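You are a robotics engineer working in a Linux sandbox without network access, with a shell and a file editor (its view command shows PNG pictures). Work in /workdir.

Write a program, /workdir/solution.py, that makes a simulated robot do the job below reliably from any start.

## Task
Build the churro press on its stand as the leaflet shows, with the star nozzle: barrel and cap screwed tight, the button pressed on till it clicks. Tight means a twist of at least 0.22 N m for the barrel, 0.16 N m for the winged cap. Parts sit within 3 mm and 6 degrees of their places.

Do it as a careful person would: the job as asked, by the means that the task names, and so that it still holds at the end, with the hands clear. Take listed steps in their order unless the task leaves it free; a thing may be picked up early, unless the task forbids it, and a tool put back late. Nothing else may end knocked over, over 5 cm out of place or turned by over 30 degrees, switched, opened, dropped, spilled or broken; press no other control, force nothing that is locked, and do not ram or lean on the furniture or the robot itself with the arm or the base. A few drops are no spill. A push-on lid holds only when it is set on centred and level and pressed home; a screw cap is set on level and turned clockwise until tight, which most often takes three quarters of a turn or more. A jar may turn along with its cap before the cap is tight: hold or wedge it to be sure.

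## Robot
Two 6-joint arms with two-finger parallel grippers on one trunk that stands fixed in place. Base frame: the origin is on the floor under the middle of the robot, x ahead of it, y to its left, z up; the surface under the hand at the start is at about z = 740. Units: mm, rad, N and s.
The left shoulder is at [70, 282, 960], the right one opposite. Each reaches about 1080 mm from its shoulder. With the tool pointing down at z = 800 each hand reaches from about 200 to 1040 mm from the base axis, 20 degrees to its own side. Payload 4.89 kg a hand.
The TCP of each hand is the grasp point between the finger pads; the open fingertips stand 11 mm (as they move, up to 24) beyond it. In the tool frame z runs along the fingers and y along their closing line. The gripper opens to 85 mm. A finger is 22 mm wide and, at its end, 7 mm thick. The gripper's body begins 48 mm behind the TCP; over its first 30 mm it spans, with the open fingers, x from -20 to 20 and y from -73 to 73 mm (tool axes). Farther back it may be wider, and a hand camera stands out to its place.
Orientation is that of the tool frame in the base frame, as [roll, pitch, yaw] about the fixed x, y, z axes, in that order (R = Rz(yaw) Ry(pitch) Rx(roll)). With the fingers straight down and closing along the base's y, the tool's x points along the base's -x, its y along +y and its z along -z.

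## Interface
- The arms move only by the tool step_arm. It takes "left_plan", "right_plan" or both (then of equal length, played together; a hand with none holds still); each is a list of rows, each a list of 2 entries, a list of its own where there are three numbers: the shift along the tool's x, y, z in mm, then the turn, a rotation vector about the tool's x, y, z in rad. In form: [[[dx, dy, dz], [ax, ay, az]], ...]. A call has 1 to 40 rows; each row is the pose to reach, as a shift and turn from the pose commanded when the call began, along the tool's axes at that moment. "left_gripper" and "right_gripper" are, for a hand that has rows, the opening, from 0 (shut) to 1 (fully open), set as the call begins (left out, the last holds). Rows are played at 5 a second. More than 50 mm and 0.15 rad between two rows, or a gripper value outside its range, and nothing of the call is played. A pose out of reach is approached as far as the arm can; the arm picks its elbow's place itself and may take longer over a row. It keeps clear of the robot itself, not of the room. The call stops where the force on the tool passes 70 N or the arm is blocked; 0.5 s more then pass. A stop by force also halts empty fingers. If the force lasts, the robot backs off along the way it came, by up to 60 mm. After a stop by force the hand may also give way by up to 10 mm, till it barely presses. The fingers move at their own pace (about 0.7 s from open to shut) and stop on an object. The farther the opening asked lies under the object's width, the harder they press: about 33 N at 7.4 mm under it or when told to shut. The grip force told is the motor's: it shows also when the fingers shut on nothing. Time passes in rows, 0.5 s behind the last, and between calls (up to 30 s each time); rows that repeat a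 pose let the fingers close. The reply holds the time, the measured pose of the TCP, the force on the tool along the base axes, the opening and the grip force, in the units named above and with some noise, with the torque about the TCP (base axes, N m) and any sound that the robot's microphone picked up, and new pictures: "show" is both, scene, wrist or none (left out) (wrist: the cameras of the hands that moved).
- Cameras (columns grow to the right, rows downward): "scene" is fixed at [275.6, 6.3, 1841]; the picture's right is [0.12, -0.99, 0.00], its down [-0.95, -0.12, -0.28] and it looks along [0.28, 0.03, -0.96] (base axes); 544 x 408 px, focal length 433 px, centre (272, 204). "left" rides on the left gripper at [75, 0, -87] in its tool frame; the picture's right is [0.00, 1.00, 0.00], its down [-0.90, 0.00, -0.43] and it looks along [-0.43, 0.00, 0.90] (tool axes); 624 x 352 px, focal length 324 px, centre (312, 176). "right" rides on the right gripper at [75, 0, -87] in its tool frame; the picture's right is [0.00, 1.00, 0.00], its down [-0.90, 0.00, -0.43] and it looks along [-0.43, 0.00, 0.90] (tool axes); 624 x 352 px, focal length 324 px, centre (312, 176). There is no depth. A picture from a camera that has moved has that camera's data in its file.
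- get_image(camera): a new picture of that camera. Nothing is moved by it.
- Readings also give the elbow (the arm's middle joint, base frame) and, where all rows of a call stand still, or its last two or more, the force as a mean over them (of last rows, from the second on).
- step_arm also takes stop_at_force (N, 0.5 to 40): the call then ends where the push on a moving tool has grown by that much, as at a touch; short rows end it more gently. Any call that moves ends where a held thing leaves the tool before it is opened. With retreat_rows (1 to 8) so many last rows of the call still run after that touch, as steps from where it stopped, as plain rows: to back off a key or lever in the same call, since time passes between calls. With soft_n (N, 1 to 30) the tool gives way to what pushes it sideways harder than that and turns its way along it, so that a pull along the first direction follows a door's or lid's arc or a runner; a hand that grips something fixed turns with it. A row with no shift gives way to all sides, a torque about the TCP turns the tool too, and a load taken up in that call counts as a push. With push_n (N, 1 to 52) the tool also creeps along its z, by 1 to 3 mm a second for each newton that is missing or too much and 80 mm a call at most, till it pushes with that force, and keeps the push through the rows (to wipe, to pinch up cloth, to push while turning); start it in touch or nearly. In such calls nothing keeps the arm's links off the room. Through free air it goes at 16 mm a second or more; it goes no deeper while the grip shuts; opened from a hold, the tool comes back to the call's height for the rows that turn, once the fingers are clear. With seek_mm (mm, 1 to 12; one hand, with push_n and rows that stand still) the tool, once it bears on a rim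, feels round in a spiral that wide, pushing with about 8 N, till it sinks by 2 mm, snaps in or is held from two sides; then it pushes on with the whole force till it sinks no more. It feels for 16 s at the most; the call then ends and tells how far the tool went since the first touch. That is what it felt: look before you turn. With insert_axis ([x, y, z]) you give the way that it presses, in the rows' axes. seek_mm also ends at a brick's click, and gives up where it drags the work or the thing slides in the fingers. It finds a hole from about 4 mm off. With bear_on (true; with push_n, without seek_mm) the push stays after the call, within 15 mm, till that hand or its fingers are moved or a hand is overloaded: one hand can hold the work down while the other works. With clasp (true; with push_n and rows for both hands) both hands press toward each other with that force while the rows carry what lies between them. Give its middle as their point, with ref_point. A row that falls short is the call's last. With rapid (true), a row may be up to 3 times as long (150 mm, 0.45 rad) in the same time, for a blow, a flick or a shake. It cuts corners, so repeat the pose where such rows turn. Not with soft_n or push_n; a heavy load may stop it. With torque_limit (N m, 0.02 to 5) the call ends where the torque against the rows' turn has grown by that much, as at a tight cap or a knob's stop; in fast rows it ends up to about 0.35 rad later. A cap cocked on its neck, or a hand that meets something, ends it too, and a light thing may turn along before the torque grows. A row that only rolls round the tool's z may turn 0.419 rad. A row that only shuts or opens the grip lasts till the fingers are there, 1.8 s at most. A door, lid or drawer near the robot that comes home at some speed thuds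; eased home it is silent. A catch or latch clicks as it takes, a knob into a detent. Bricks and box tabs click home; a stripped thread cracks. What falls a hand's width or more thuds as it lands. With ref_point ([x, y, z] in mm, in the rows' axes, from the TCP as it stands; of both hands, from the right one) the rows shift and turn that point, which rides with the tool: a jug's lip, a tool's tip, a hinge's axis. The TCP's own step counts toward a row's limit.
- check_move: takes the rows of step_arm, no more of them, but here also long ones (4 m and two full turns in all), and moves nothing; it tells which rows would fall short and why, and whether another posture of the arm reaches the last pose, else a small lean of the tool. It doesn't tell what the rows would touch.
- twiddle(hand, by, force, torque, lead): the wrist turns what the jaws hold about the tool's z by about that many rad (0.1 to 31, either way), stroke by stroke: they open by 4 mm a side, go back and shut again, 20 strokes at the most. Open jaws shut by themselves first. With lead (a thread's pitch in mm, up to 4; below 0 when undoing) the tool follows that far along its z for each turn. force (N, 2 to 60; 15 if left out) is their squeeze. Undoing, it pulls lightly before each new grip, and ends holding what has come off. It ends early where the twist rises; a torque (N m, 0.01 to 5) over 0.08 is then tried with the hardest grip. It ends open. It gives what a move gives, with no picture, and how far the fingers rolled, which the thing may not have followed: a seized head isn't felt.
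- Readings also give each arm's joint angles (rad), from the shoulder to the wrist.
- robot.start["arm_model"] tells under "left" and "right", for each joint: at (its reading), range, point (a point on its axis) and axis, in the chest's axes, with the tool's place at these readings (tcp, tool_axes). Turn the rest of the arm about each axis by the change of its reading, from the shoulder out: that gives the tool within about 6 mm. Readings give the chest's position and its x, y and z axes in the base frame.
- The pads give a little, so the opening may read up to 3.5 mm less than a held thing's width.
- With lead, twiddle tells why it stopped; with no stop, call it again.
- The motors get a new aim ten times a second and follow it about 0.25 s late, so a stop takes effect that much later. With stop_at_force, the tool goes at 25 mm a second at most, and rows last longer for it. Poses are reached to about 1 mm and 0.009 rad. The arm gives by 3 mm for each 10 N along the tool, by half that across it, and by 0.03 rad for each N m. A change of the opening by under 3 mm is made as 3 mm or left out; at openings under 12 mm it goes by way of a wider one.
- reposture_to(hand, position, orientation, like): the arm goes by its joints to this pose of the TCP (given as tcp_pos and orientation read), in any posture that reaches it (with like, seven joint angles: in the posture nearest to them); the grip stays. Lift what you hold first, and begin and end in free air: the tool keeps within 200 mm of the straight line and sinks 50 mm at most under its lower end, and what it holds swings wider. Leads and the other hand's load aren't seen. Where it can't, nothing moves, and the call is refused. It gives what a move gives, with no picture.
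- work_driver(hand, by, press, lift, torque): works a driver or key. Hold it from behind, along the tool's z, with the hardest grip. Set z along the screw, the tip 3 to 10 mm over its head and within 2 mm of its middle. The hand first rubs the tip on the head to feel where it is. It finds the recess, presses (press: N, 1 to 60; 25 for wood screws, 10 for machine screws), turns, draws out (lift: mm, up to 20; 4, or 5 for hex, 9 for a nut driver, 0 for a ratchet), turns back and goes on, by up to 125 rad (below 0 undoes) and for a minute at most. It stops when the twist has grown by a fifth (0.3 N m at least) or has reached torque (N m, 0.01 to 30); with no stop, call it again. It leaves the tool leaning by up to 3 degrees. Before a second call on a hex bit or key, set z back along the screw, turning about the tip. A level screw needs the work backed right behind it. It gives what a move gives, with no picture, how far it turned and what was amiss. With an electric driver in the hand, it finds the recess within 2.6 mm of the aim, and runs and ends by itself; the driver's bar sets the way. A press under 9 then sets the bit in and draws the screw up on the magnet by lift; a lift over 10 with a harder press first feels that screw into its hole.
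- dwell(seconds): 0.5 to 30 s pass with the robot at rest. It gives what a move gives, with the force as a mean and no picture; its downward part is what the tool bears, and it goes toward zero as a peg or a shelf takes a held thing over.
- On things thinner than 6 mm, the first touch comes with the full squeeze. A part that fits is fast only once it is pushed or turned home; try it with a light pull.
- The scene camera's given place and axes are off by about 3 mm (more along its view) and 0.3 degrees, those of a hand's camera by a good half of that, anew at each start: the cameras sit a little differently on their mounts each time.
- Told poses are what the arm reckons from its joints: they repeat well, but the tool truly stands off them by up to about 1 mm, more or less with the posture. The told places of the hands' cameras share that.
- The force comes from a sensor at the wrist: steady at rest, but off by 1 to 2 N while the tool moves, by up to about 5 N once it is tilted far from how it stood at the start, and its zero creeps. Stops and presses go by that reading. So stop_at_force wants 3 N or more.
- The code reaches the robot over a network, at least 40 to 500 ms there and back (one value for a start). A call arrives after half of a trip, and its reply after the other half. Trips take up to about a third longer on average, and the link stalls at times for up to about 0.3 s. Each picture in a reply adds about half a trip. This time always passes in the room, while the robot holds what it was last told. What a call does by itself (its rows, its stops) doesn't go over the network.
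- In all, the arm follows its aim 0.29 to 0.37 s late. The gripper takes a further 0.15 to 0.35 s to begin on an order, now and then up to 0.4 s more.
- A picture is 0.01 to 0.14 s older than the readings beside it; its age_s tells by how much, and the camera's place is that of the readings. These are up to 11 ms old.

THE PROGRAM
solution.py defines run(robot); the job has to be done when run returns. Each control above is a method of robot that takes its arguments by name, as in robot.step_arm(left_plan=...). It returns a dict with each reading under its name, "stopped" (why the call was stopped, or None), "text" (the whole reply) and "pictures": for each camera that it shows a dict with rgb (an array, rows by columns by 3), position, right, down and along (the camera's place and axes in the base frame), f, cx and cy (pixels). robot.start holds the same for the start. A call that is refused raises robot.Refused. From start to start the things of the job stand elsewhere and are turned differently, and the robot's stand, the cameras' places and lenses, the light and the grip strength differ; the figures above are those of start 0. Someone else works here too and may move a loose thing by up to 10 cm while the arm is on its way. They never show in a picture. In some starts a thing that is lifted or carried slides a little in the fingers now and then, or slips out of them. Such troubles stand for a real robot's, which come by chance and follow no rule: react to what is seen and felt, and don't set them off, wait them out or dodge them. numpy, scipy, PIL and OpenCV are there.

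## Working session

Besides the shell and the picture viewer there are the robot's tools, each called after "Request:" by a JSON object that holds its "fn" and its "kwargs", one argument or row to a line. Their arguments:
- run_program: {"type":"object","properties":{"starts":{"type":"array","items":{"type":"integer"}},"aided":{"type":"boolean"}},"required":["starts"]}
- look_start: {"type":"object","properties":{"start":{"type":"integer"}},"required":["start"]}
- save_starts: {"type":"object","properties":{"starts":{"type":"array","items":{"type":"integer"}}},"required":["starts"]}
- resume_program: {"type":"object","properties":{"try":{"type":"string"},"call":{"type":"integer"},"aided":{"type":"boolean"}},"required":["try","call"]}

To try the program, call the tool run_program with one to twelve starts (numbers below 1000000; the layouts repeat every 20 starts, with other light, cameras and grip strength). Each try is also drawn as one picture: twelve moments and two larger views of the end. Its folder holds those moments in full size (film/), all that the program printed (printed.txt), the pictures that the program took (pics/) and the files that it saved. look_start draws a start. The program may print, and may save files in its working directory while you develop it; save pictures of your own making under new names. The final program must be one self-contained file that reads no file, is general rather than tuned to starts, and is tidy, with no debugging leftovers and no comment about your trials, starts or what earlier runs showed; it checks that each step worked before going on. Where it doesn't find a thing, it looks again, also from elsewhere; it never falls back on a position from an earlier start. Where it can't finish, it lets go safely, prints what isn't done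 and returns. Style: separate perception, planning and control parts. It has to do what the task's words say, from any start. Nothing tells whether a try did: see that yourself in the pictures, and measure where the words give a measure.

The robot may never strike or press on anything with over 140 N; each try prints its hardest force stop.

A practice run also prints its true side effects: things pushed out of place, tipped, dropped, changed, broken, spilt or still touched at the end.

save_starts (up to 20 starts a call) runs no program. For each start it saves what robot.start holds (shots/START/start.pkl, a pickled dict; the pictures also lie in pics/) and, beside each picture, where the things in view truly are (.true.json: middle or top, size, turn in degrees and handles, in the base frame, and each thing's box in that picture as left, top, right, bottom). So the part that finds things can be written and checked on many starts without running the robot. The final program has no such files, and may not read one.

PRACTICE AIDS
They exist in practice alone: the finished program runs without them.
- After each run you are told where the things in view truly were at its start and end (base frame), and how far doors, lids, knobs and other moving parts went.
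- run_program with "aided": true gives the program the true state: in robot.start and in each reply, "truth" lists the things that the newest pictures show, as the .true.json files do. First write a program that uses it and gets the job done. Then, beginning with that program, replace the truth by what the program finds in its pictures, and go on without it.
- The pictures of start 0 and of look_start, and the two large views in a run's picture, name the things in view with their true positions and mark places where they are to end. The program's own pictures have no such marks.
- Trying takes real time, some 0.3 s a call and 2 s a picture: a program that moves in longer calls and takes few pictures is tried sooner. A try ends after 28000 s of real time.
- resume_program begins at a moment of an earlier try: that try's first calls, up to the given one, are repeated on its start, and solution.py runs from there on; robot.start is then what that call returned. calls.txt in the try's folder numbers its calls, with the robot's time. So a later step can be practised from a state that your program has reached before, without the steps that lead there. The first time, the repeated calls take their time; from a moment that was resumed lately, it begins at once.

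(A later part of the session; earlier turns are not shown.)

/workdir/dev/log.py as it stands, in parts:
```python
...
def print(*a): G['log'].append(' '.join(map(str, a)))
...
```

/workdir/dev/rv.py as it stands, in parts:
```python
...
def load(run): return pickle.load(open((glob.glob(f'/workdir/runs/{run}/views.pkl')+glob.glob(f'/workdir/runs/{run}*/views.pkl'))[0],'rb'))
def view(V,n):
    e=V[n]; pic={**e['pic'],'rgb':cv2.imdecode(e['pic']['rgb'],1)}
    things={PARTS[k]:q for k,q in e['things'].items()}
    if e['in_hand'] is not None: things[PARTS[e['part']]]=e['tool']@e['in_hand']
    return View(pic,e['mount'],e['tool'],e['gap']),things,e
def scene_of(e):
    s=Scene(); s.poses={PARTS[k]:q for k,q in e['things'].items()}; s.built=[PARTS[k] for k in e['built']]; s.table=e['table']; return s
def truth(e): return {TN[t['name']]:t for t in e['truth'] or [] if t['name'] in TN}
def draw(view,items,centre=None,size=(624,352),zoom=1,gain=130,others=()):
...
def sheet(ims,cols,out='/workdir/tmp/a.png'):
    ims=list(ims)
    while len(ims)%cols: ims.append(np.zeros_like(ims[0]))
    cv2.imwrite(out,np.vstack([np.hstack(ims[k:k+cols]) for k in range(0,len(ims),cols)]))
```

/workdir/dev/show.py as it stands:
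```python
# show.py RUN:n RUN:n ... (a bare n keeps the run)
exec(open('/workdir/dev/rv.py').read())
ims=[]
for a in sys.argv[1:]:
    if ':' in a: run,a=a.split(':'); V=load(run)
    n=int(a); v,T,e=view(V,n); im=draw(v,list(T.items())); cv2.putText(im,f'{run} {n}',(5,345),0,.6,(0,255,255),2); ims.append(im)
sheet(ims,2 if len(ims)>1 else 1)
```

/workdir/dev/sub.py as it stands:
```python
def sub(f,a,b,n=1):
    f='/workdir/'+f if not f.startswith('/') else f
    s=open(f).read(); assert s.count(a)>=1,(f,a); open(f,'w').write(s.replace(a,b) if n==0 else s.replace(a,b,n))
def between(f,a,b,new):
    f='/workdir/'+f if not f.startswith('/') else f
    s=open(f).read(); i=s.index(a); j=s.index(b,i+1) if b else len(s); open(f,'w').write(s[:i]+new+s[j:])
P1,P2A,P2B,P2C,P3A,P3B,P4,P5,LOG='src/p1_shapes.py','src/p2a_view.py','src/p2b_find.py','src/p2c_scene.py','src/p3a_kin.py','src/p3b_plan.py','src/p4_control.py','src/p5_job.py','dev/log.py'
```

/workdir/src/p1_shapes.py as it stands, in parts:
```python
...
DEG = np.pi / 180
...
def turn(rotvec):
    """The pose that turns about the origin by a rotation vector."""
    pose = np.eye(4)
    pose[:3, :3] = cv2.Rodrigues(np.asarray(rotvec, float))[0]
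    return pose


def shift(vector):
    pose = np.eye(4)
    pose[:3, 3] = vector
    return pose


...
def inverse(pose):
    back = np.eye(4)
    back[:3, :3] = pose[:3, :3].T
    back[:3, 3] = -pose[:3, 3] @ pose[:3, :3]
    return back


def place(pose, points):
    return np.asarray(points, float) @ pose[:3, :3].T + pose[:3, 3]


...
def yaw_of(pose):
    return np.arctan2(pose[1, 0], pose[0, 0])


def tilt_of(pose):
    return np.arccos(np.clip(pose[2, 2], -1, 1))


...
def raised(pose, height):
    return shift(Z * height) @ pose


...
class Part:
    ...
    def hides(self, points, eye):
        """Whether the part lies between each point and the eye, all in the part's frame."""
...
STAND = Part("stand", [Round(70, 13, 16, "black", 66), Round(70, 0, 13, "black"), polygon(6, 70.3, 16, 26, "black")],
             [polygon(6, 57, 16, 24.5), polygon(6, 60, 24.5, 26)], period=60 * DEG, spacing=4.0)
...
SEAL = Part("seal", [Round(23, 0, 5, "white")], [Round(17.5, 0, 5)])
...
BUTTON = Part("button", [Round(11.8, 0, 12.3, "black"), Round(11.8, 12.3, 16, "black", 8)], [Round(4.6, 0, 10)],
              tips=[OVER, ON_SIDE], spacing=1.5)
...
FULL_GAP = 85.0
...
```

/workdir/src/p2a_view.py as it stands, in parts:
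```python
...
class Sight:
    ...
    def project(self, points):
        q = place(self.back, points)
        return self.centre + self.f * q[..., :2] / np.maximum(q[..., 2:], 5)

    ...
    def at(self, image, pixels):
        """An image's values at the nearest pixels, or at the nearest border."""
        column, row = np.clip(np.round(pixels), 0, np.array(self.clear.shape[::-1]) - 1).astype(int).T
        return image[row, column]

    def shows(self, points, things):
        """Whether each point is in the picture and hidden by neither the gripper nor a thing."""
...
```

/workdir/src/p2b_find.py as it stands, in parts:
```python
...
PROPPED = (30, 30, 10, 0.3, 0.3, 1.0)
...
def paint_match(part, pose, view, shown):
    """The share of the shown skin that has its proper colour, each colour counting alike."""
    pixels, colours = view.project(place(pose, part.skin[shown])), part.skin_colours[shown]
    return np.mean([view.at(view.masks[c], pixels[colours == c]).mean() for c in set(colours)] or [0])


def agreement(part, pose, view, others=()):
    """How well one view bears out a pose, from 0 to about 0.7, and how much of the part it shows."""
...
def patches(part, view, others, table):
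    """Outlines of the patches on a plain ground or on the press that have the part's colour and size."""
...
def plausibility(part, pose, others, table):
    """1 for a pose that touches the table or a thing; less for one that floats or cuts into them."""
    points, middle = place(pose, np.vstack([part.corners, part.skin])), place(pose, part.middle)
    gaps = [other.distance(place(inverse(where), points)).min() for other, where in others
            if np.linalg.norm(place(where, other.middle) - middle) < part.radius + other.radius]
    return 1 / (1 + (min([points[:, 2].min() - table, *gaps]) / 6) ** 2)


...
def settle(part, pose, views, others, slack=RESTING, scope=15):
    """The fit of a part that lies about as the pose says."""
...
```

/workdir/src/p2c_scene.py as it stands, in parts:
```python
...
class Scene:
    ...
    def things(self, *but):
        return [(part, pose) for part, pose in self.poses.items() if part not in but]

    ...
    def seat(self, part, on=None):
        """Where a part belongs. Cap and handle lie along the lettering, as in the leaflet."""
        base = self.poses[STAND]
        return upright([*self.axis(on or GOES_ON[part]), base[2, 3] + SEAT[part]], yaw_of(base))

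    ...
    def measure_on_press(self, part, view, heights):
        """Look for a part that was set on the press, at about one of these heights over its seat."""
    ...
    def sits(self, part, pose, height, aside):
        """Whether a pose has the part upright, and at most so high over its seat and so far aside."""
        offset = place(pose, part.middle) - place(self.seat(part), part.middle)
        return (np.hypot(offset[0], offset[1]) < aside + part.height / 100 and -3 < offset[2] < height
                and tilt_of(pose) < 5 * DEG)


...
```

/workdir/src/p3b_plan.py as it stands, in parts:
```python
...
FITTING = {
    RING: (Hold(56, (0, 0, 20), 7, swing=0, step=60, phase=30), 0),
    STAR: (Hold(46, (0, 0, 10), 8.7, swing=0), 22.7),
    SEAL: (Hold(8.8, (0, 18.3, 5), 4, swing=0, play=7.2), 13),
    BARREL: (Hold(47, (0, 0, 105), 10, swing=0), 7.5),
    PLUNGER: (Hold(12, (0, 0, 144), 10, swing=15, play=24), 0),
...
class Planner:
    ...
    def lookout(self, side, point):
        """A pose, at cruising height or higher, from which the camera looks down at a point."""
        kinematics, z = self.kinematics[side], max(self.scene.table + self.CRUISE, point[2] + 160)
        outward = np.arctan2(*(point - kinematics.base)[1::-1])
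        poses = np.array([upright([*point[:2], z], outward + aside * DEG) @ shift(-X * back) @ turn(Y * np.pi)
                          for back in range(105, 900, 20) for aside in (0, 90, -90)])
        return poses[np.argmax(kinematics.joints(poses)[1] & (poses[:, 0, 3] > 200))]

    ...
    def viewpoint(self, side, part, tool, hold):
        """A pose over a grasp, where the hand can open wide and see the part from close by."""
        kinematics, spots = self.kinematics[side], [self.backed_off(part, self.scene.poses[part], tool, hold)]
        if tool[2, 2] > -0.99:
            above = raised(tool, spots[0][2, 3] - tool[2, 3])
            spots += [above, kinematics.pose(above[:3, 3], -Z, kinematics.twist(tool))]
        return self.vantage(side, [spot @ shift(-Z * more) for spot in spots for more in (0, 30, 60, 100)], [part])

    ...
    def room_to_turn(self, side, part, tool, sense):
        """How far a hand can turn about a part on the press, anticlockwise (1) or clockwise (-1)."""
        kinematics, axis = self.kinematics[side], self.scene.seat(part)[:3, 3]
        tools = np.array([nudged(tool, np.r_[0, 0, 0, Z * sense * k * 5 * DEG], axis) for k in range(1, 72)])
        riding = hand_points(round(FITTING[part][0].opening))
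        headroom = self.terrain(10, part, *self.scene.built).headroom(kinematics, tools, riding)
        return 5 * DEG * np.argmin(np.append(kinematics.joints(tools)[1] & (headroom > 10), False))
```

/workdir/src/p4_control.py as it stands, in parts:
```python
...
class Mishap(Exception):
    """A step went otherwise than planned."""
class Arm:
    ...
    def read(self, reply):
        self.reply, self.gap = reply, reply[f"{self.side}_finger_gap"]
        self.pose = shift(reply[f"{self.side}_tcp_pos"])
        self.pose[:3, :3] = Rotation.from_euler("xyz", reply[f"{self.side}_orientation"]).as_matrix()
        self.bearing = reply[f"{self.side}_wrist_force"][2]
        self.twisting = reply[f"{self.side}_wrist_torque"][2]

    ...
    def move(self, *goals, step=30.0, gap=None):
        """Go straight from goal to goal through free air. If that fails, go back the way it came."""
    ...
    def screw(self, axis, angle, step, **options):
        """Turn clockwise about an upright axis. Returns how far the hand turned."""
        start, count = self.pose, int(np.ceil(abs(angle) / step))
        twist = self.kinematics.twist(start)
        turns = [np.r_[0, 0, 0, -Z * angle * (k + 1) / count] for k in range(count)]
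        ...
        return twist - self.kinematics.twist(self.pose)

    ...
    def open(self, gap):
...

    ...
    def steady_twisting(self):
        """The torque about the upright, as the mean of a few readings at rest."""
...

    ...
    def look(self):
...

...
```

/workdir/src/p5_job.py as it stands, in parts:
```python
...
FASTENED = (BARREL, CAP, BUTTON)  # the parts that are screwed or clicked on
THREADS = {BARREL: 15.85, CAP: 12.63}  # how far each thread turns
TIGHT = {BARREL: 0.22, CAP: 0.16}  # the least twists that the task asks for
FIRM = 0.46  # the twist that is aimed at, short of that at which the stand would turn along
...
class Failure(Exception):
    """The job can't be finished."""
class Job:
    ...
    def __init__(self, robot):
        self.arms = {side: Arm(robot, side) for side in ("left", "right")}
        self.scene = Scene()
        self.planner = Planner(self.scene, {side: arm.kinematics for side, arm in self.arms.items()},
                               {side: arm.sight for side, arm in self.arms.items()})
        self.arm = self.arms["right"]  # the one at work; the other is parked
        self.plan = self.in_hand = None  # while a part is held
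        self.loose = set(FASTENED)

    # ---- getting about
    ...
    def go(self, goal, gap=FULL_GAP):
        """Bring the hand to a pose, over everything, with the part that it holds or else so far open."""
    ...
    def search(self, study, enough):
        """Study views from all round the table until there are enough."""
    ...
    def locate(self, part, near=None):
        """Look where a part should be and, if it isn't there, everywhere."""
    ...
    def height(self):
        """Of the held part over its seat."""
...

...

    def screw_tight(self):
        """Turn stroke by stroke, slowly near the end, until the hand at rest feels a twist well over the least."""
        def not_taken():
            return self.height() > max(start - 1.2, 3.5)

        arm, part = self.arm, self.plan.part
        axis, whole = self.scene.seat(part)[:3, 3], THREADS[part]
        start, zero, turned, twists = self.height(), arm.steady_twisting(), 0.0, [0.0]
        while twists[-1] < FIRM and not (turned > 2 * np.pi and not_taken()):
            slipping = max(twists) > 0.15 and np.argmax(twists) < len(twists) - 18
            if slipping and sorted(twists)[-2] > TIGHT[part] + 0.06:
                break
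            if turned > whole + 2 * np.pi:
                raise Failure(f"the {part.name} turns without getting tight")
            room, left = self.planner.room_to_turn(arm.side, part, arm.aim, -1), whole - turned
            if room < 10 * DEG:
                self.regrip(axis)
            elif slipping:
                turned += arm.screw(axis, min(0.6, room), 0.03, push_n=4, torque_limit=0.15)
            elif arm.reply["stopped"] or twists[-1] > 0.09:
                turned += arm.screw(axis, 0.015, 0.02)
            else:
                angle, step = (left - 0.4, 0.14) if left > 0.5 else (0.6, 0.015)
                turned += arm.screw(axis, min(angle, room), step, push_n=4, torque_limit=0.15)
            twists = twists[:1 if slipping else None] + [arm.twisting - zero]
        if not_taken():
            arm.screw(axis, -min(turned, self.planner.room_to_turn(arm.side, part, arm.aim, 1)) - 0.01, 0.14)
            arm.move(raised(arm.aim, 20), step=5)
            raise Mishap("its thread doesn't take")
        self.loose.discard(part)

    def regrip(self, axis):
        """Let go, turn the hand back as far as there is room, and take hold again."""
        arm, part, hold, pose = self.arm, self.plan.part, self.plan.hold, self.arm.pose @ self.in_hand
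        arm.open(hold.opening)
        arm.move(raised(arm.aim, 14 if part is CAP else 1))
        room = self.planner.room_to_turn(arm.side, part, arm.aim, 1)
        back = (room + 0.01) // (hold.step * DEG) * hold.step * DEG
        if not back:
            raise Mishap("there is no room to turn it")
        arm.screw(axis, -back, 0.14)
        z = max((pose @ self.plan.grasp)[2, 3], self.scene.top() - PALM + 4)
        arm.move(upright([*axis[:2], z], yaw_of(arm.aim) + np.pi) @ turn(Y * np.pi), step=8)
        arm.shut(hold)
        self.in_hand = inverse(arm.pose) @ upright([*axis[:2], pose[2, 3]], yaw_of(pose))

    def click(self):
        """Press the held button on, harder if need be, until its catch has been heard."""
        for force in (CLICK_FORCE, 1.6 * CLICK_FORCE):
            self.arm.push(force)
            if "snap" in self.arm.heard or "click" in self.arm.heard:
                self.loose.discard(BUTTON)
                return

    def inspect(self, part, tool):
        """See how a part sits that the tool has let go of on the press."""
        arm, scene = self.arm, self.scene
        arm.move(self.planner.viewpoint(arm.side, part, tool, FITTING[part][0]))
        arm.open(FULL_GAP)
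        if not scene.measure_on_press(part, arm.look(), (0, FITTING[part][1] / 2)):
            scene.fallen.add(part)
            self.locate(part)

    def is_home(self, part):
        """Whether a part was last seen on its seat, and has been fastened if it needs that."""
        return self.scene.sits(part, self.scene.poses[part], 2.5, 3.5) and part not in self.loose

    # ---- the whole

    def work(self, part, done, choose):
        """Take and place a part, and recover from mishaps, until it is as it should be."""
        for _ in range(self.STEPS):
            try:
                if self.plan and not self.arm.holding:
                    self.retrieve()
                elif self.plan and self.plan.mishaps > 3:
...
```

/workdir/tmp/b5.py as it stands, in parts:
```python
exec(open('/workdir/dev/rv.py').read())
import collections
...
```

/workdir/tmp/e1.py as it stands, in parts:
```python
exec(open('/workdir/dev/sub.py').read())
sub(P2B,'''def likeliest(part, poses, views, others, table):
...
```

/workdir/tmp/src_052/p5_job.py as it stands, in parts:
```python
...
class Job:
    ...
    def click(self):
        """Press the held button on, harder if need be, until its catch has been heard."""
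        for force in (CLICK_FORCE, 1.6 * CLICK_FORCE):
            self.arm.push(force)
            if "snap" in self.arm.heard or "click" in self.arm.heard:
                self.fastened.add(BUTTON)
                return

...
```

```bash
cd /workdir; cat > tmp/b6.py <<'EOF'
import glob,re,collections,numpy as np
np.set_printoptions(precision=1,suppress=True,linewidth=200)
D=collections.defaultdict(list); H=collections.defaultdict(list)
for f in sorted(glob.glob('/workdir/runs/0[45]*/log.txt'))+sorted(glob.glob('/workdir/runs/03[4-9]*/log.txt')):
    last=None;start=None
    for l in open(f):
        m=re.search(r'touch True h(\S+)',l)
        if m: start=float(m[1])
        m=re.search(r'(screw .* |push .* |touch True )h(\S+)',l)
        if m: last=float(m[2])
        m=re.search(r'p(\d+) t\d+\] +seated (.*) (True|False) (\S+) (?:\[([^\]]*)\] (?:err\[([^\]]*)\] tilt(\d+)/(\d+))?)?',l)
        if m:
            if m[3]=='False': print('NOT',f[14:-8],m[1],m[2]); continue
            o=np.array(m[5].split(),float); D[m[2]].append((*o,float(m[4]),int(m[7] or 0))); H[m[2]].append((last,start-last if start else np.nan))
            if o[2]>2 or o[2]<-2.5 or np.hypot(*o[:2])>3: print('  ',f[14:-8],l.strip()[:110],'felt',last)
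for k,v in D.items():
    v=np.array(v); h=np.array(H[k],float); print(k,len(v),'z',np.percentile(v[:,2],[0,2,50,98,100]),'xy',np.percentile(np.hypot(v[:,0],v[:,1]),[50,98,100]),'score %.2f'%v[:,3].min(),'tilt',v[:,4].max(),'felt',np.nanpercentile(h[:,0],[0,2,50,98,100]),'sunk',np.nanpercentile(h[:,1],[0,2,50,100]))
EOF
python3 tmp/b6.py; python3 dev/show.py 058_start144:47 48 49 50
```

```text
   042_start60 [251 p55 t652]  seated plunger True 0.36 [-0.5 -3.2  0.3] err[-0.3 -1.7 -0.6] tilt1/0 felt 3.4
NOT 042_start61 50 plunger
   043_start72 [204 p36 t418]  seated barrel True 0.40 [-0.1  0.   2.2] err[ 0.3 -0.3  1. ] tilt0/0 felt -0.3
   043_start75 [362 p68 t758]  seated button True 0.47 [-1.2 -0.5  2.6] err[-0.6 -0.3  2.7] tilt1/0 felt 2.0
   043_start81 [364 p60 t739]  seated button True 0.45 [-0.6 -1.7  2.1] err[-0.1 -1.   1.9] tilt0/0 felt -4.4
   043_start82 [335 p64 t690]  seated button True 0.50 [-0.9 -0.5  2.2] err[ 0.2 -0.9  2.2] tilt0/0 felt 0.5
   043_start83 [323 p60 t701]  seated button True 0.52 [-1.1 -0.1  2.6] err[-1.2  0.3  2.4] tilt0/0 felt 2.1
   045_start58 [338 p57 t906]  seated button True 0.58 [-0.9 -0.4  2.1] err[-0.4  0.1  1.6] tilt1/0 felt -2.3
   048_start85 [380 p75 t864]  seated button True 0.50 [-1.1 -0.4  2.2] err[-0.2 -0.3  1.8] tilt0/0 felt 2.5
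   048_start86 [214 p46 t524]  seated plunger True 0.51 [ 5.2 -2.8 -0.2] err[ 2.1 -1.3 -1. ] tilt1/0 felt 0.4
   048_start89 [451 p82 t1009]  seated button True 0.53 [-1.2 -0.5  2.6] err[-0.7  0.2  2.7] tilt0/0 felt -2.1
   048_start89 [466 p85 t1040]  seated button True 0.50 [-1.  -0.6  2.6] err[-0.5  0.1  2.7] tilt1/0 felt -0.4
   048_start89 [481 p88 t1071]  seated button True 0.51 [-1.  -0.6  2.3] err[-0.5  0.1  2.4] tilt1/0 felt -1.4
   048_start93 [451 p88 t1174]  seated button True 0.40 [-0.8  0.2  2.1] err[-0.2 -0.3  2.7] tilt0/0 felt 2.2
   048_start94 [429 p85 t1099]  seated button True 0.52 [-0.7 -0.   2.3] err[-1.3  0.2  2.1] tilt0/0 felt 0.8
   048_start95 [465 p94 t1162]  seated button True 0.48 [-0.1 -0.8  2.1] err[-0.3 -0.3  2.3] tilt1/0 felt 1.5
   049_start100 [415 p78 t1025]  seated button True 0.48 [-0.9  0.   2.3] err[ 0.5 -0.3  1.7] tilt1/0 felt 2.7
   049_start101 [402 p76 t982]  seated button True 0.48 [-0.9 -1.4  2.3] err[-0.2 -0.9  2. ] tilt1/0 felt 0.4
   049_start105 [396 p74 t831]  seated button True 0.52 [-1.  -0.1  2.2] err[-1.  -0.2  2. ] tilt0/0 felt 0.5
   049_start96 [384 p72 t999]  seated button True 0.48 [-1.  -1.2  2.2] err[-1.2 -1.3  2.4] tilt0/0 felt -0.1
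   049_start98 [381 p73 t863]  seated button True 0.54 [-0.9 -0.7  2.1] err[-1.2 -0.3  1.4] tilt0/0 felt 2.4
   049_start99 [419 p68 t984]  seated button True 0.50 [-0.9 -0.1  2.2] err[-0.5 -0.   2.1] tilt0/0 felt -2.8
   050_start106 [175 p29 t862]  seated button True 0.47 [-0.8 -0.1  2.1] err[-1.1  0.1  1.7] tilt1/0 felt 0.2
   052_start108 [177 p39 t376]  seated barrel True 0.30 [ 1.4 -0.4  2.1] err[ 0.1 -0.2  1. ] tilt0/0 felt -0.3
   052_start109 [389 p74 t1005]  seated button True 0.49 [-1.5 -0.   2.2] err[-2.   0.4  1.8] tilt0/0 felt 1.4
   052_start110 [334 p60 t852]  seated button True 0.44 [-0.4 -1.2  2.1] err[-0.7 -0.9  1.8] tilt0/0 felt 1.9
   052_start112 [210 p42 t448]  seated plunger True 0.38 [3.3 0.  0. ] err[ 1.6 -1.  -0.7] tilt1/0 felt 0.4
   052_start112 [351 p60 t701]  seated button True 0.49 [-0.9 -0.4  2.2] err[-0.5  0.2  1.9] tilt0/0 felt -4.4
   052_start114 [392 p72 t914]  seated button True 0.56 [-1.3  0.4  2.4] err[-0.6  1.2  2.2] tilt0/0 felt 0.3
   052_start117 [380 p64 t787]  seated button True 0.46 [-0.7 -0.7  2.2] err[-0.3  0.8  2.1] tilt1/0 felt -2.0
   052_start118 [380 p69 t950]  seated button True 0.46 [-1.2 -0.8  2.2] err[-0.9  0.3  1.8] tilt0/0 felt -1.9
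   052_start119 [342 p64 t717]  seated button True 0.49 [-1.8 -0.2  2.4] err[-1.1 -0.1  2. ] tilt1/0 felt 2.1
   053_start120 [233 p55 t563]  seated plunger True 0.36 [ 3.3  1.5 -0. ] err[ 0.7  0.7 -1.3] tilt1/0 felt -2.3
   053_start120 [384 p77 t882]  seated button True 0.48 [-1.2  0.1  2.2] err[-0.9 -0.1  1.6] tilt0/0 felt 1.1
   053_start122 [331 p62 t734]  seated button True 0.49 [-1.1 -0.2  2.2] err[-0.5 -0.1  2.1] tilt0/0 felt -2.6
   053_start128 [367 p66 t841]  seated button True 0.51 [-1.5 -0.8  2.1] err[-0.8 -0.9  1.5] tilt0/0 felt -1.2
   053_start129 [418 p83 t906]  seated button True 0.53 [-1.1 -0.1  2.3] err[-1.2 -0.1  2.1] tilt0/0 felt 0.2
   057_start137 [346 p60 t705]  seated button True 0.43 [-0.8 -1.   2.1] err[-0.5 -0.5  1.8] tilt0/0 felt 0.3
   057_start138 [404 p68 t808]  seated button True 0.56 [-0.6 -1.1  2.1] err[-0.6 -0.2  1.8] tilt0/0 felt -2.2
   057_start139 [174 p38 t416]  seated barrel True 0.42 [-0.3 -0.2  2.1] err[-0.5 -0.5  0.4] tilt1/0 felt 0.5
   057_start140 [329 p60 t727]  seated button True 0.54 [-0.8  0.   2.4] err[-0.3  0.4  2. ] tilt0/0 felt -1.7
   057_start142 [322 p60 t733]  seated button True 0.52 [-0.8 -0.1  2.1] err[-0.1 -0.1  2.1] tilt0/0 felt 0.4
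   057_start143 [197 p42 t441]  seated plunger True 0.28 [-2.3 -3.   0.2] err[-3.  -2.5 -0.5] tilt1/0 felt 0.6
   057_start143 [324 p60 t686]  seated button True 0.46 [-0.6  0.4  2.2] err[-0.8 -0.   2. ] tilt0/0 felt 2.3
   058_start144 [233 p48 t553]  seated barrel True 0.44 [0.3 0.4 4.1] err[-0.  -1.3  3.6] tilt1/0 felt 0.2
   058_start145 [367 p68 t773]  seated button True 0.53 [-1.2  0.   2.3] err[-0.9 -0.   2.2] tilt0/0 felt -0.6
   039_start52 [200 p42 t474]  seated barrel True 0.44 [-0.4 -0.7  2.3] err[-1.2 -1.2  1.3] tilt0/0 felt 0.5
   039_start53 [373 p54 t743]  seated winged cap True 0.51 [-0.3 -0.8  2.3] err[-0.2 -0.8 -0.9] tilt0/0 felt 3.4
nozzle ring 116 z [-0.4  0.   0.7  1.3  1.4] xy [0.4 1.7 2.4] score 0.35 tilt 1.0 felt [-0.5 -0.4  0.2  0.8  1.8] sunk [0. 0. 0. 0.]
star nozzle 117 z [-1.  -0.8 -0.3  0.3  0.5] xy [0.5 1.2 1.4] score 0.27 tilt 0.0 felt [20.8 21.4 22.7 25.  28.3] sunk [0. 0. 0. 0.]
seal 116 z [-2.3 -2.1 -1.2 -0.8 -0.4] xy [1.6 2.3 2.4] score 0.41 tilt 1.0 felt [10.6 11.1 12.6 14.4 16.8] sunk [0. 0. 0. 0.]
barrel 115 z [-1.  -0.8 -0.3  2.2  4.1] xy [0.6 1.4 1.5] score 0.30 tilt 1.0 felt [-1.5 -1.3  0.   1.   1.4] sunk [6.9 7.2 7.8 9.4]
plunger 112 z [-0.2 -0.2  0.2  0.5  0.7] xy [1.4 3.6 5.9] score 0.21 tilt 1.0 felt [-4.1 -2.7  0.3  1.1  3.4] sunk [0. 0. 0. 0.]
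winged cap 112 z [-0.7 -0.4  0.1  0.9  2.3] xy [0.4 1.3 1.4] score 0.34 tilt 1.0 felt [-1.2 -1.1  0.1  1.1  3.4] sunk [5.  5.  6.  7.5]
wooden handle 111 z [-1.  -0.7  0.   0.8  1. ] xy [0.4 0.9 1.6] score 0.41 tilt 1.0 felt [-1.5 -0.9  0.   1.3  3. ] sunk [0. 0. 0. 0.]
button 126 z [-0.1  0.2  1.8  2.6  2.6] xy [0.9 1.7 1.8] score 0.37 tilt 1.0 felt [-5.2 -4.7  0.2  2.5  2.7] sunk [0.2 0.9 1.5 7.1]
```

View /workdir/tmp/a.png

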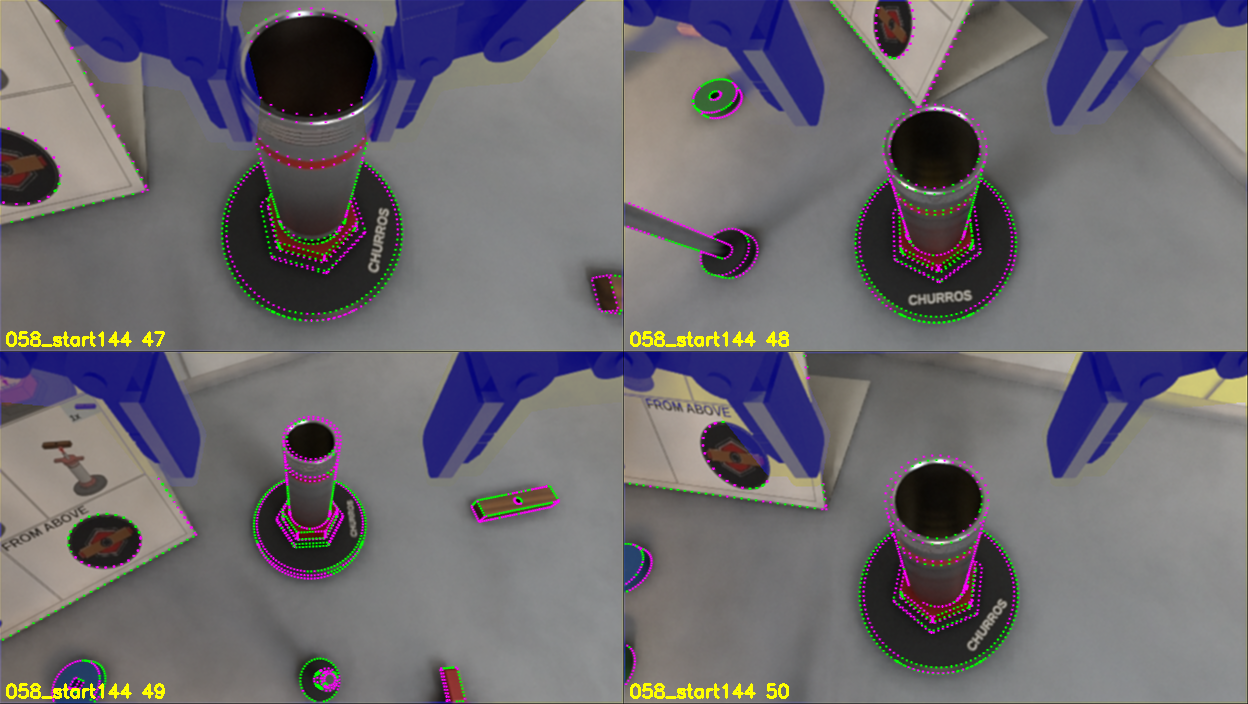

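```bash
cd /workdir; cp -r src tmp/src_058; cat > tmp/e2.py <<'EOF'
exec(open('/workdir/dev/sub.py').read())
sub(P5,'''        self.loose = set(FASTENED)
''','''        self.fastened = set()  # the parts that were felt to get tight or heard to click
''',1)
between(P5,'    def screw_tight(self):','    def regrip(self, axis):','''    def screw_tight(self):
        """Turn stroke by stroke, slowly near the end, until the hand at rest feels a twist well over the least."""
        def sunk_under(depth):
            return self.height() > max(start - depth, 3.5)

        arm, part = self.arm, self.plan.part
        axis, whole = self.scene.seat(part)[:3, 3], THREADS[part]
        start, zero, turned, twists, wary = self.height(), arm.steady_twisting(), 0.0, [0.0], False
        while twists[-1] < FIRM and not (turned > 2 * np.pi and sunk_under(1.2)):
            slipping = max(twists) > 0.15 and np.argmax(twists) < len(twists) - 18
            if slipping and sorted(twists)[-2] > TIGHT[part] + 0.06:
                break
            if turned > whole + 2 * np.pi:
                raise Failure(f"the {part.name} turns without getting tight")
            room, left = self.planner.room_to_turn(arm.side, part, arm.aim, -1), whole - turned
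            if room < 10 * DEG:
                self.regrip(axis)
            elif not slipping and (arm.reply["stopped"] or abs(twists[-1]) > 0.09):
                turned += arm.screw(axis, 0.015, 0.02)
            else:
                angle, step = (0.6, 0.015) if wary or slipping or left < 0.5 else (left - 0.4, 0.14)
                turned += arm.screw(axis, min(angle, room), step, push_n=4, torque_limit=0.15)
                wary = bool(arm.reply["stopped"])
            twists = twists[:1 if slipping else None] + [arm.twisting - zero]
        if sunk_under(1.2):
            arm.screw(axis, -min(turned, self.planner.room_to_turn(arm.side, part, arm.aim, 1)) - 0.01, 0.14)
            arm.move(raised(arm.aim, 20), step=5)
            raise Mishap("its thread doesn't take")
        if sunk_under(FITTING[part][1] - 2):
            raise Failure(f"the {part.name} jams before it is down")
        self.fastened.add(part)

''')
sub(P5,'self.loose.discard(BUTTON)','self.fastened.add(BUTTON)',1)
between(P5,'    def inspect(self, part, tool):','    # ---- the whole','''    def inspect(self, part, tool):
        """See how a part sits that the tool has let go of on the press; if it seems amiss, from higher up too."""
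        arm, scene = self.arm, self.scene
        heights = (0,) if part in self.fastened else (0, FITTING[part][1] / 2)
        arm.move(self.planner.viewpoint(arm.side, part, tool, FITTING[part][0]))
        arm.open(FULL_GAP)
        seen = scene.measure_on_press(part, arm.look(), heights)
        if part in self.fastened or seen and self.is_home(part):
            return
        self.go(self.planner.lookout(arm.side, place(scene.seat(part), part.middle)))
        if not scene.measure_on_press(part, arm.look(), heights) and not seen:
            scene.fallen.add(part)
            self.locate(part)

    def is_home(self, part):
        """Whether a part has been fastened or, if it needs no fastening, was last seen on its seat."""
        return part in self.fastened if part in FASTENED else self.scene.sits(part, self.scene.poses[part], 2.5, 3.5)

''')
sub(P2C,'''        return (np.hypot(offset[0], offset[1]) < aside + part.height / 100 and -3 < offset[2] < height
                and tilt_of(pose) < 5 * DEG)
''','''        return np.hypot(*offset[:2]) < aside + part.height / 100 and offset[2] < height and tilt_of(pose) < 5 * DEG
''',1)
EOF
cat dev/sub.py | head -20; python3 tmp/e2.py; grep -n "loose" src/*.py; awk '/== plunger/,/== winged/' runs/042_start61/log.txt | cut -c1-140 | tail -12; for s in 150 154; do awk '/== seal/,/== barrel/' runs/058_start$s/log.txt | cut -c1-140 | head -18; done
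```

```text
def sub(f,a,b,n=1):
    f='/workdir/'+f if not f.startswith('/') else f
    s=open(f).read(); assert s.count(a)>=1,(f,a); open(f,'w').write(s.replace(a,b) if n==0 else s.replace(a,b,n))
def between(f,a,b,new):
    f='/workdir/'+f if not f.startswith('/') else f
    s=open(f).read(); i=s.index(a); j=s.index(b,i+1) if b else len(s); open(f,'w').write(s[:i]+new+s[j:])
P1,P2A,P2B,P2C,P3A,P3B,P4,P5,LOG='src/p1_shapes.py','src/p2a_view.py','src/p2b_find.py','src/p2c_scene.py','src/p3a_kin.py','src/p3b_plan.py','src/p4_control.py','src/p5_job.py','dev/log.py'
src/p2c_scene.py:105:        """Check a view of one part for signs that other loose things have been moved."""
[221 p47 t518]  hand 0.46 d [ 0.2  0.5 -0. ] [-0.   0.1  0. ] err[ 1.   0.4 -1. ] tilt0/0
[224 p48 t527]  hand 0.43 d [ 0.  -0.2  0. ] [ 0.1  0.1 -0. ] err[ 0.4  0.8 -0.4] tilt0/0
[224 p48 t527]  base True 0.38 err[ 0.1  0.7 -0.1] tilt0/0 | e ring 0.46 [-0.4 -0.3] | barrel 0.34 [-1.1 -1. ]
[226 p49 t530]  hand 0.43 d [-0.  0.  0.] [ 0. -0. -0.] err[ 0.6  0.2 -0.2] tilt0/0
[231 p49 t549]  touch True h0.1 [0.6 0.  0.6]
[236 p50 t558]  seated plunger False 0.12  
[238 p51 t563]  find plunger False 0.06  10.5s
[240 p52 t578]  find plunger False 0.00  7.2s
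[242 p53 t590]  find plunger False 0.00  3.2s
[244 p54 t598]  find plunger False 0.00  0.2s
[248 p55 t609]  find plunger True 0.35 err[ 1.   0.6 -0.4] tilt0/0 7.3s
[248 p55 t609] == winged cap
[66 p20 t146] == seal
[66 p20 t146]  plan ('left', True, 'lean0/0', 'tilt0>0', array([562.3,  25.9, 788.6])) 0.1s
[70 p21 t157]  find seal True 0.50 err[ 0.1 -0.1  0.7] tilt0/0 0.2s
[70 p21 t157]  plan ('left', True, 'lean0/0', 'tilt0>0', array([562.3,  25.9, 788.6])) 0.1s
[72 p22 t163]  find seal True 0.51 err[-0.1 -0.1  0.3] tilt0/0 0.3s
[76 p22 t173]  shut 8.8 36.1
[78 p23 t176]  hand 0.39 d [ 0.1 -0.5 -0. ] [ 0. -0. -0.] err[ 0.8  0.3 -0.5] tilt0/2
[79 p23 t179]   ! DEV DROP 11 13 at [43.5  7.3 65.7]
seal: dev drop
[85 p24 t191]  find seal False -1.00  0.0s
[87 p25 t196]  find seal False -1.00  0.2s
[89 p26 t200]  find seal False -1.00  0.8s
[91 p27 t205]  find seal False -1.00  0.0s
[95 p28 t215]  find seal True 0.30 err[  66.5 -360.    28.3] tilt44/56 0.3s
[95 p28 t215]  plan ('right', True, 'lean44/0', 'tilt44>0', array([562.3,  25.9, 788.6])) 0.1s
[97 p29 t221]  find seal True 0.39 err[ 244.5 -645.5  -16.2] tilt54/56 0.5s
[97 p29 t221]  plan None 3.8s
[97 p29 t221]  ! pinch ('right', np.float64(12.7), 12, array([ 839.5, -367.5,  762.4])) 0.6s
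[82 p24 t172] == seal
[82 p24 t172]  plan ('left', True, 'lean0/0', 'tilt0>0', array([803.8,  40.3, 788.4])) 0.1s
[85 p25 t179]  find seal True 0.52 err[ 0.2 -0.3  1.2] tilt0/0 0.3s
[85 p25 t179]  plan ('left', True, 'lean0/0', 'tilt0>0', array([803.8,  40.3, 788.4])) 0.1s
[87 p26 t185]  find seal True 0.44 err[-0.1  0.1  0.8] tilt0/0 0.4s
[91 p26 t194]  shut 8.7 29.9
[93 p27 t196]  hand 0.29 d [-0.2 -0.3 -0. ] [-0. -0. -0.] err[ 0.3 -0.1 -0.8] tilt0/1
[94 p27 t201]   ! DEV DROP 16 18 at [41.6 16.2 65.2]
seal: dev drop
[100 p28 t213]  find seal False -1.00  0.1s
[102 p29 t219]  find seal False -1.00  0.1s
[104 p30 t223]  find seal False -1.00  0.0s
[106 p31 t228]  find seal False -1.00  0.6s
[110 p32 t238]  find seal False -1.00  0.1s
[112 p33 t243]  find seal False -1.00  0.0s
[114 p34 t247]  find seal False -1.00  0.6s
[118 p35 t259]  find seal False -1.00  0.1s
[120 p36 t264]  find seal False -1.00  0.0s
```

```bash
cd /workdir; python3 dev/show.py 058_start150:24 25 28 29 058_start154:28 29; sed -n '/^class View/,/^class Trace/p' src/p2a_view.py
```

```text
class View(Sight):
    """One picture, with its colours given relative to the grey table."""

    def __init__(self, picture, *where):
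        super().__init__(picture, *where)
        rgb = cv2.GaussianBlur(np.asarray(picture["rgb"], np.float32), (0, 0), 0.7)
        self.colour = rgb / self.table_colour(rgb)
        self.slopes = [cv2.Sobel(self.colour, -1, dx, 1 - dx, scale=1 / 8) for dx in (1, 0)]
        self.light = cv2.blur(self.colour.mean(2), (5, 5))
        self.masks = self.colour_masks()

    def table_colour(self, rgb):
        pixels = rgb[self.clear > 0][::7] + 1
        level = pixels.mean(1)
        bright = pixels[level > np.percentile(level, 40)]
        return np.median(bright / bright.mean(1, keepdims=True), 0) * np.percentile(level, 60)

    def colour_masks(self):
        """For each colour that the models name, the pixels that could have it."""
        hue, saturation, _ = cv2.split(cv2.cvtColor(self.colour + 0.01, cv2.COLOR_RGB2HSV))
        masks = {name: (np.abs(wrap(hue - middle, 360)) < span) & (saturation > least)
                 for name, (middle, span, least) in PAINTS.items()}
        grey = self.colour.mean(2)
        coarse = np.where(self.clear > 0, grey, 1.0)[::6, ::6]
        around = cv2.medianBlur(np.clip(coarse * 80, 0, 255).astype(np.uint8), 13).astype(np.float32) / 80
        around = cv2.resize(around, grey.shape[::-1])
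        masks["steel"] = saturation < 0.27
        masks["black"] = masks["steel"] & (grey < 0.56 * np.maximum(around, 0.9))
        masks["hollow"] = grey < 0.15
        masks["white"] = masks["steel"] & (grey > 1.17 * np.minimum(around, 1.0))
        masks["bright"] = masks["steel"] & (grey > 1.17 * around)
        masks["mirror"] = np.ones_like(masks["steel"])
        masks["plain"] = (saturation < 0.16) & (grey > 0.55)
        return masks

    def edge_profiles(self, pixels, normals, span):
        """Offset and contrast of the edge, if any, at each whole step along each normal."""
        steps = np.arange(-span - 1, span + 2)
        grid = (pixels[:, None] + normals[:, None] * steps[:, None]).astype(np.float32)
        gx, gy = (cv2.remap(g, grid[..., 0], grid[..., 1], cv2.INTER_CUBIC) for g in self.slopes)
        nx, ny = normals.T[:, :, None, None].astype(np.float32)
        across, along = (np.sqrt((g * g).sum(2)) for g in (gx * nx + gy * ny, gx * ny - gy * nx))
        before, here, after = across[:, :-2], across[:, 1:-1], across[:, 2:]
        peak = (here >= before) & (here > after)
        offsets = steps[1:-1] + peak * 0.5 * (after - before) / np.maximum(2 * here - before - after, 1e-6)
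        light = cv2.remap(self.light, grid[:, 1:-1, 0], grid[:, 1:-1, 1], cv2.INTER_LINEAR)
        return offsets, peak * np.maximum(here - 1.5 * along[:, 1:-1] - 0.008, 0) / (light + 0.2)


class Trace:
```

View /workdir/tmp/a.png

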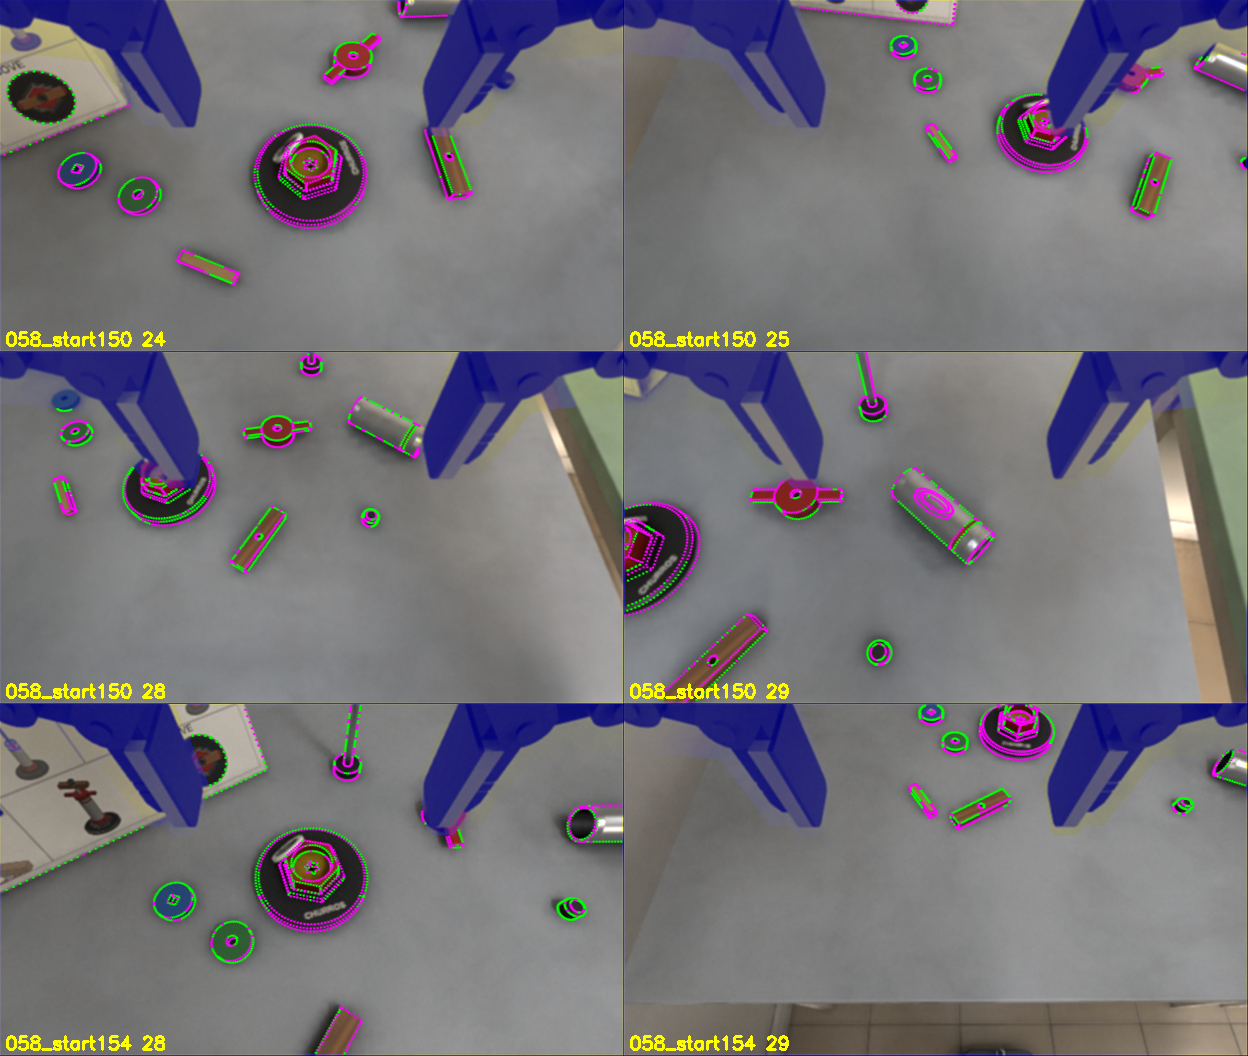

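```bash
cd /workdir; cat > tmp/b7.py <<'EOF'
exec(open('/workdir/dev/rv.py').read())
ims=[]
for run,n in (('058_start150',24),('058_start150',25),('058_start154',28)):
    v,_,e=view(load(run),n); s=scene_of(e); part=SEAL; t=truth(e)[part]; others=s.things(part)
    c=np.array(t['centre'],float); d=c-s.poses[STAND][:3,3]; a=np.arctan2(d[1],d[0])
    pose=shift(c)@turn(Z*a)@turn(Y*t['tilt']*DEG)@shift(-part.middle)
    print(run,n,t['tilt'],np.hypot(*d[:2]),d[2],np.degrees(a-yaw_of(s.poses[STAND]))%60,agreement(part,pose,v,others))
    p=settle(part,pose,[v],others,PROPPED,9); print('  ',agreement(part,p,v,others),place(p,part.middle)-c,np.degrees(tilt_of(p)),plausibility(part,p,others,s.table))
    facing=~part.hides(part.skin,place(inverse(p),v.eye)); shown=facing&v.shows(place(p,part.skin),others)
    px=v.project(place(p,part.skin[shown])); print('  paint',paint_match(part,p,v,shown),np.percentile(v.at(v.colour.mean(2),px),[10,50,90]),v.at(v.masks['steel'],px).mean(), len(list(patches(part,v,others,s.table))))
    ims+=[draw(v,[],c,(100,100),4),draw(v,[(part,p)],c,(100,100),4,others=others)]
    q=v.project(c).astype(int); m=(v.masks['white']*120+v.masks['bright']*135).astype(np.uint8)[q[1]-50:q[1]+50,q[0]-50:q[0]+50][::-1,::-1]
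    ims.append(cv2.cvtColor(cv2.resize(m,(400,400),interpolation=0),8))
sheet(ims,3)
EOF
python3 tmp/b7.py
```

```text
058_start150 24 56 34.049458647227624 36.37238578266738 36.0486456438774 (np.float64(0.37949002703984475), np.float64(1.0))
   (np.float64(0.4268811149261958), np.float64(1.0)) [-0.25 -0.03  0.99] 55.00333556954734 0.9820332485684802
  paint 0.7333333333333333 [0.42 0.93 1.34] 0.95 2
058_start150 25 56 34.049458647227624 36.37238578266738 36.0486456438774 (np.float64(0.17917034832303846), np.float64(0.7083333333333334))
   (np.float64(0.27852287985027513), np.float64(0.68)) [-1.26  0.15  2.77] 55.94363986124388 0.9816986850120566
  paint 0.27450980392156865 [0.43 0.94 1.49] 1.0 3
058_start154 28 55 36.63617216387493 36.63364578245444 3.599722436874387 (np.float64(0.25313960504024535), np.float64(1.0))
   (np.float64(0.47029758174696845), np.float64(1.0)) [ 1.   -0.24  0.49] 53.39784713619466 0.9767066703972132
  paint 0.7213114754098361 [0.5  0.93 1.28] 0.9672131147540983 3
```

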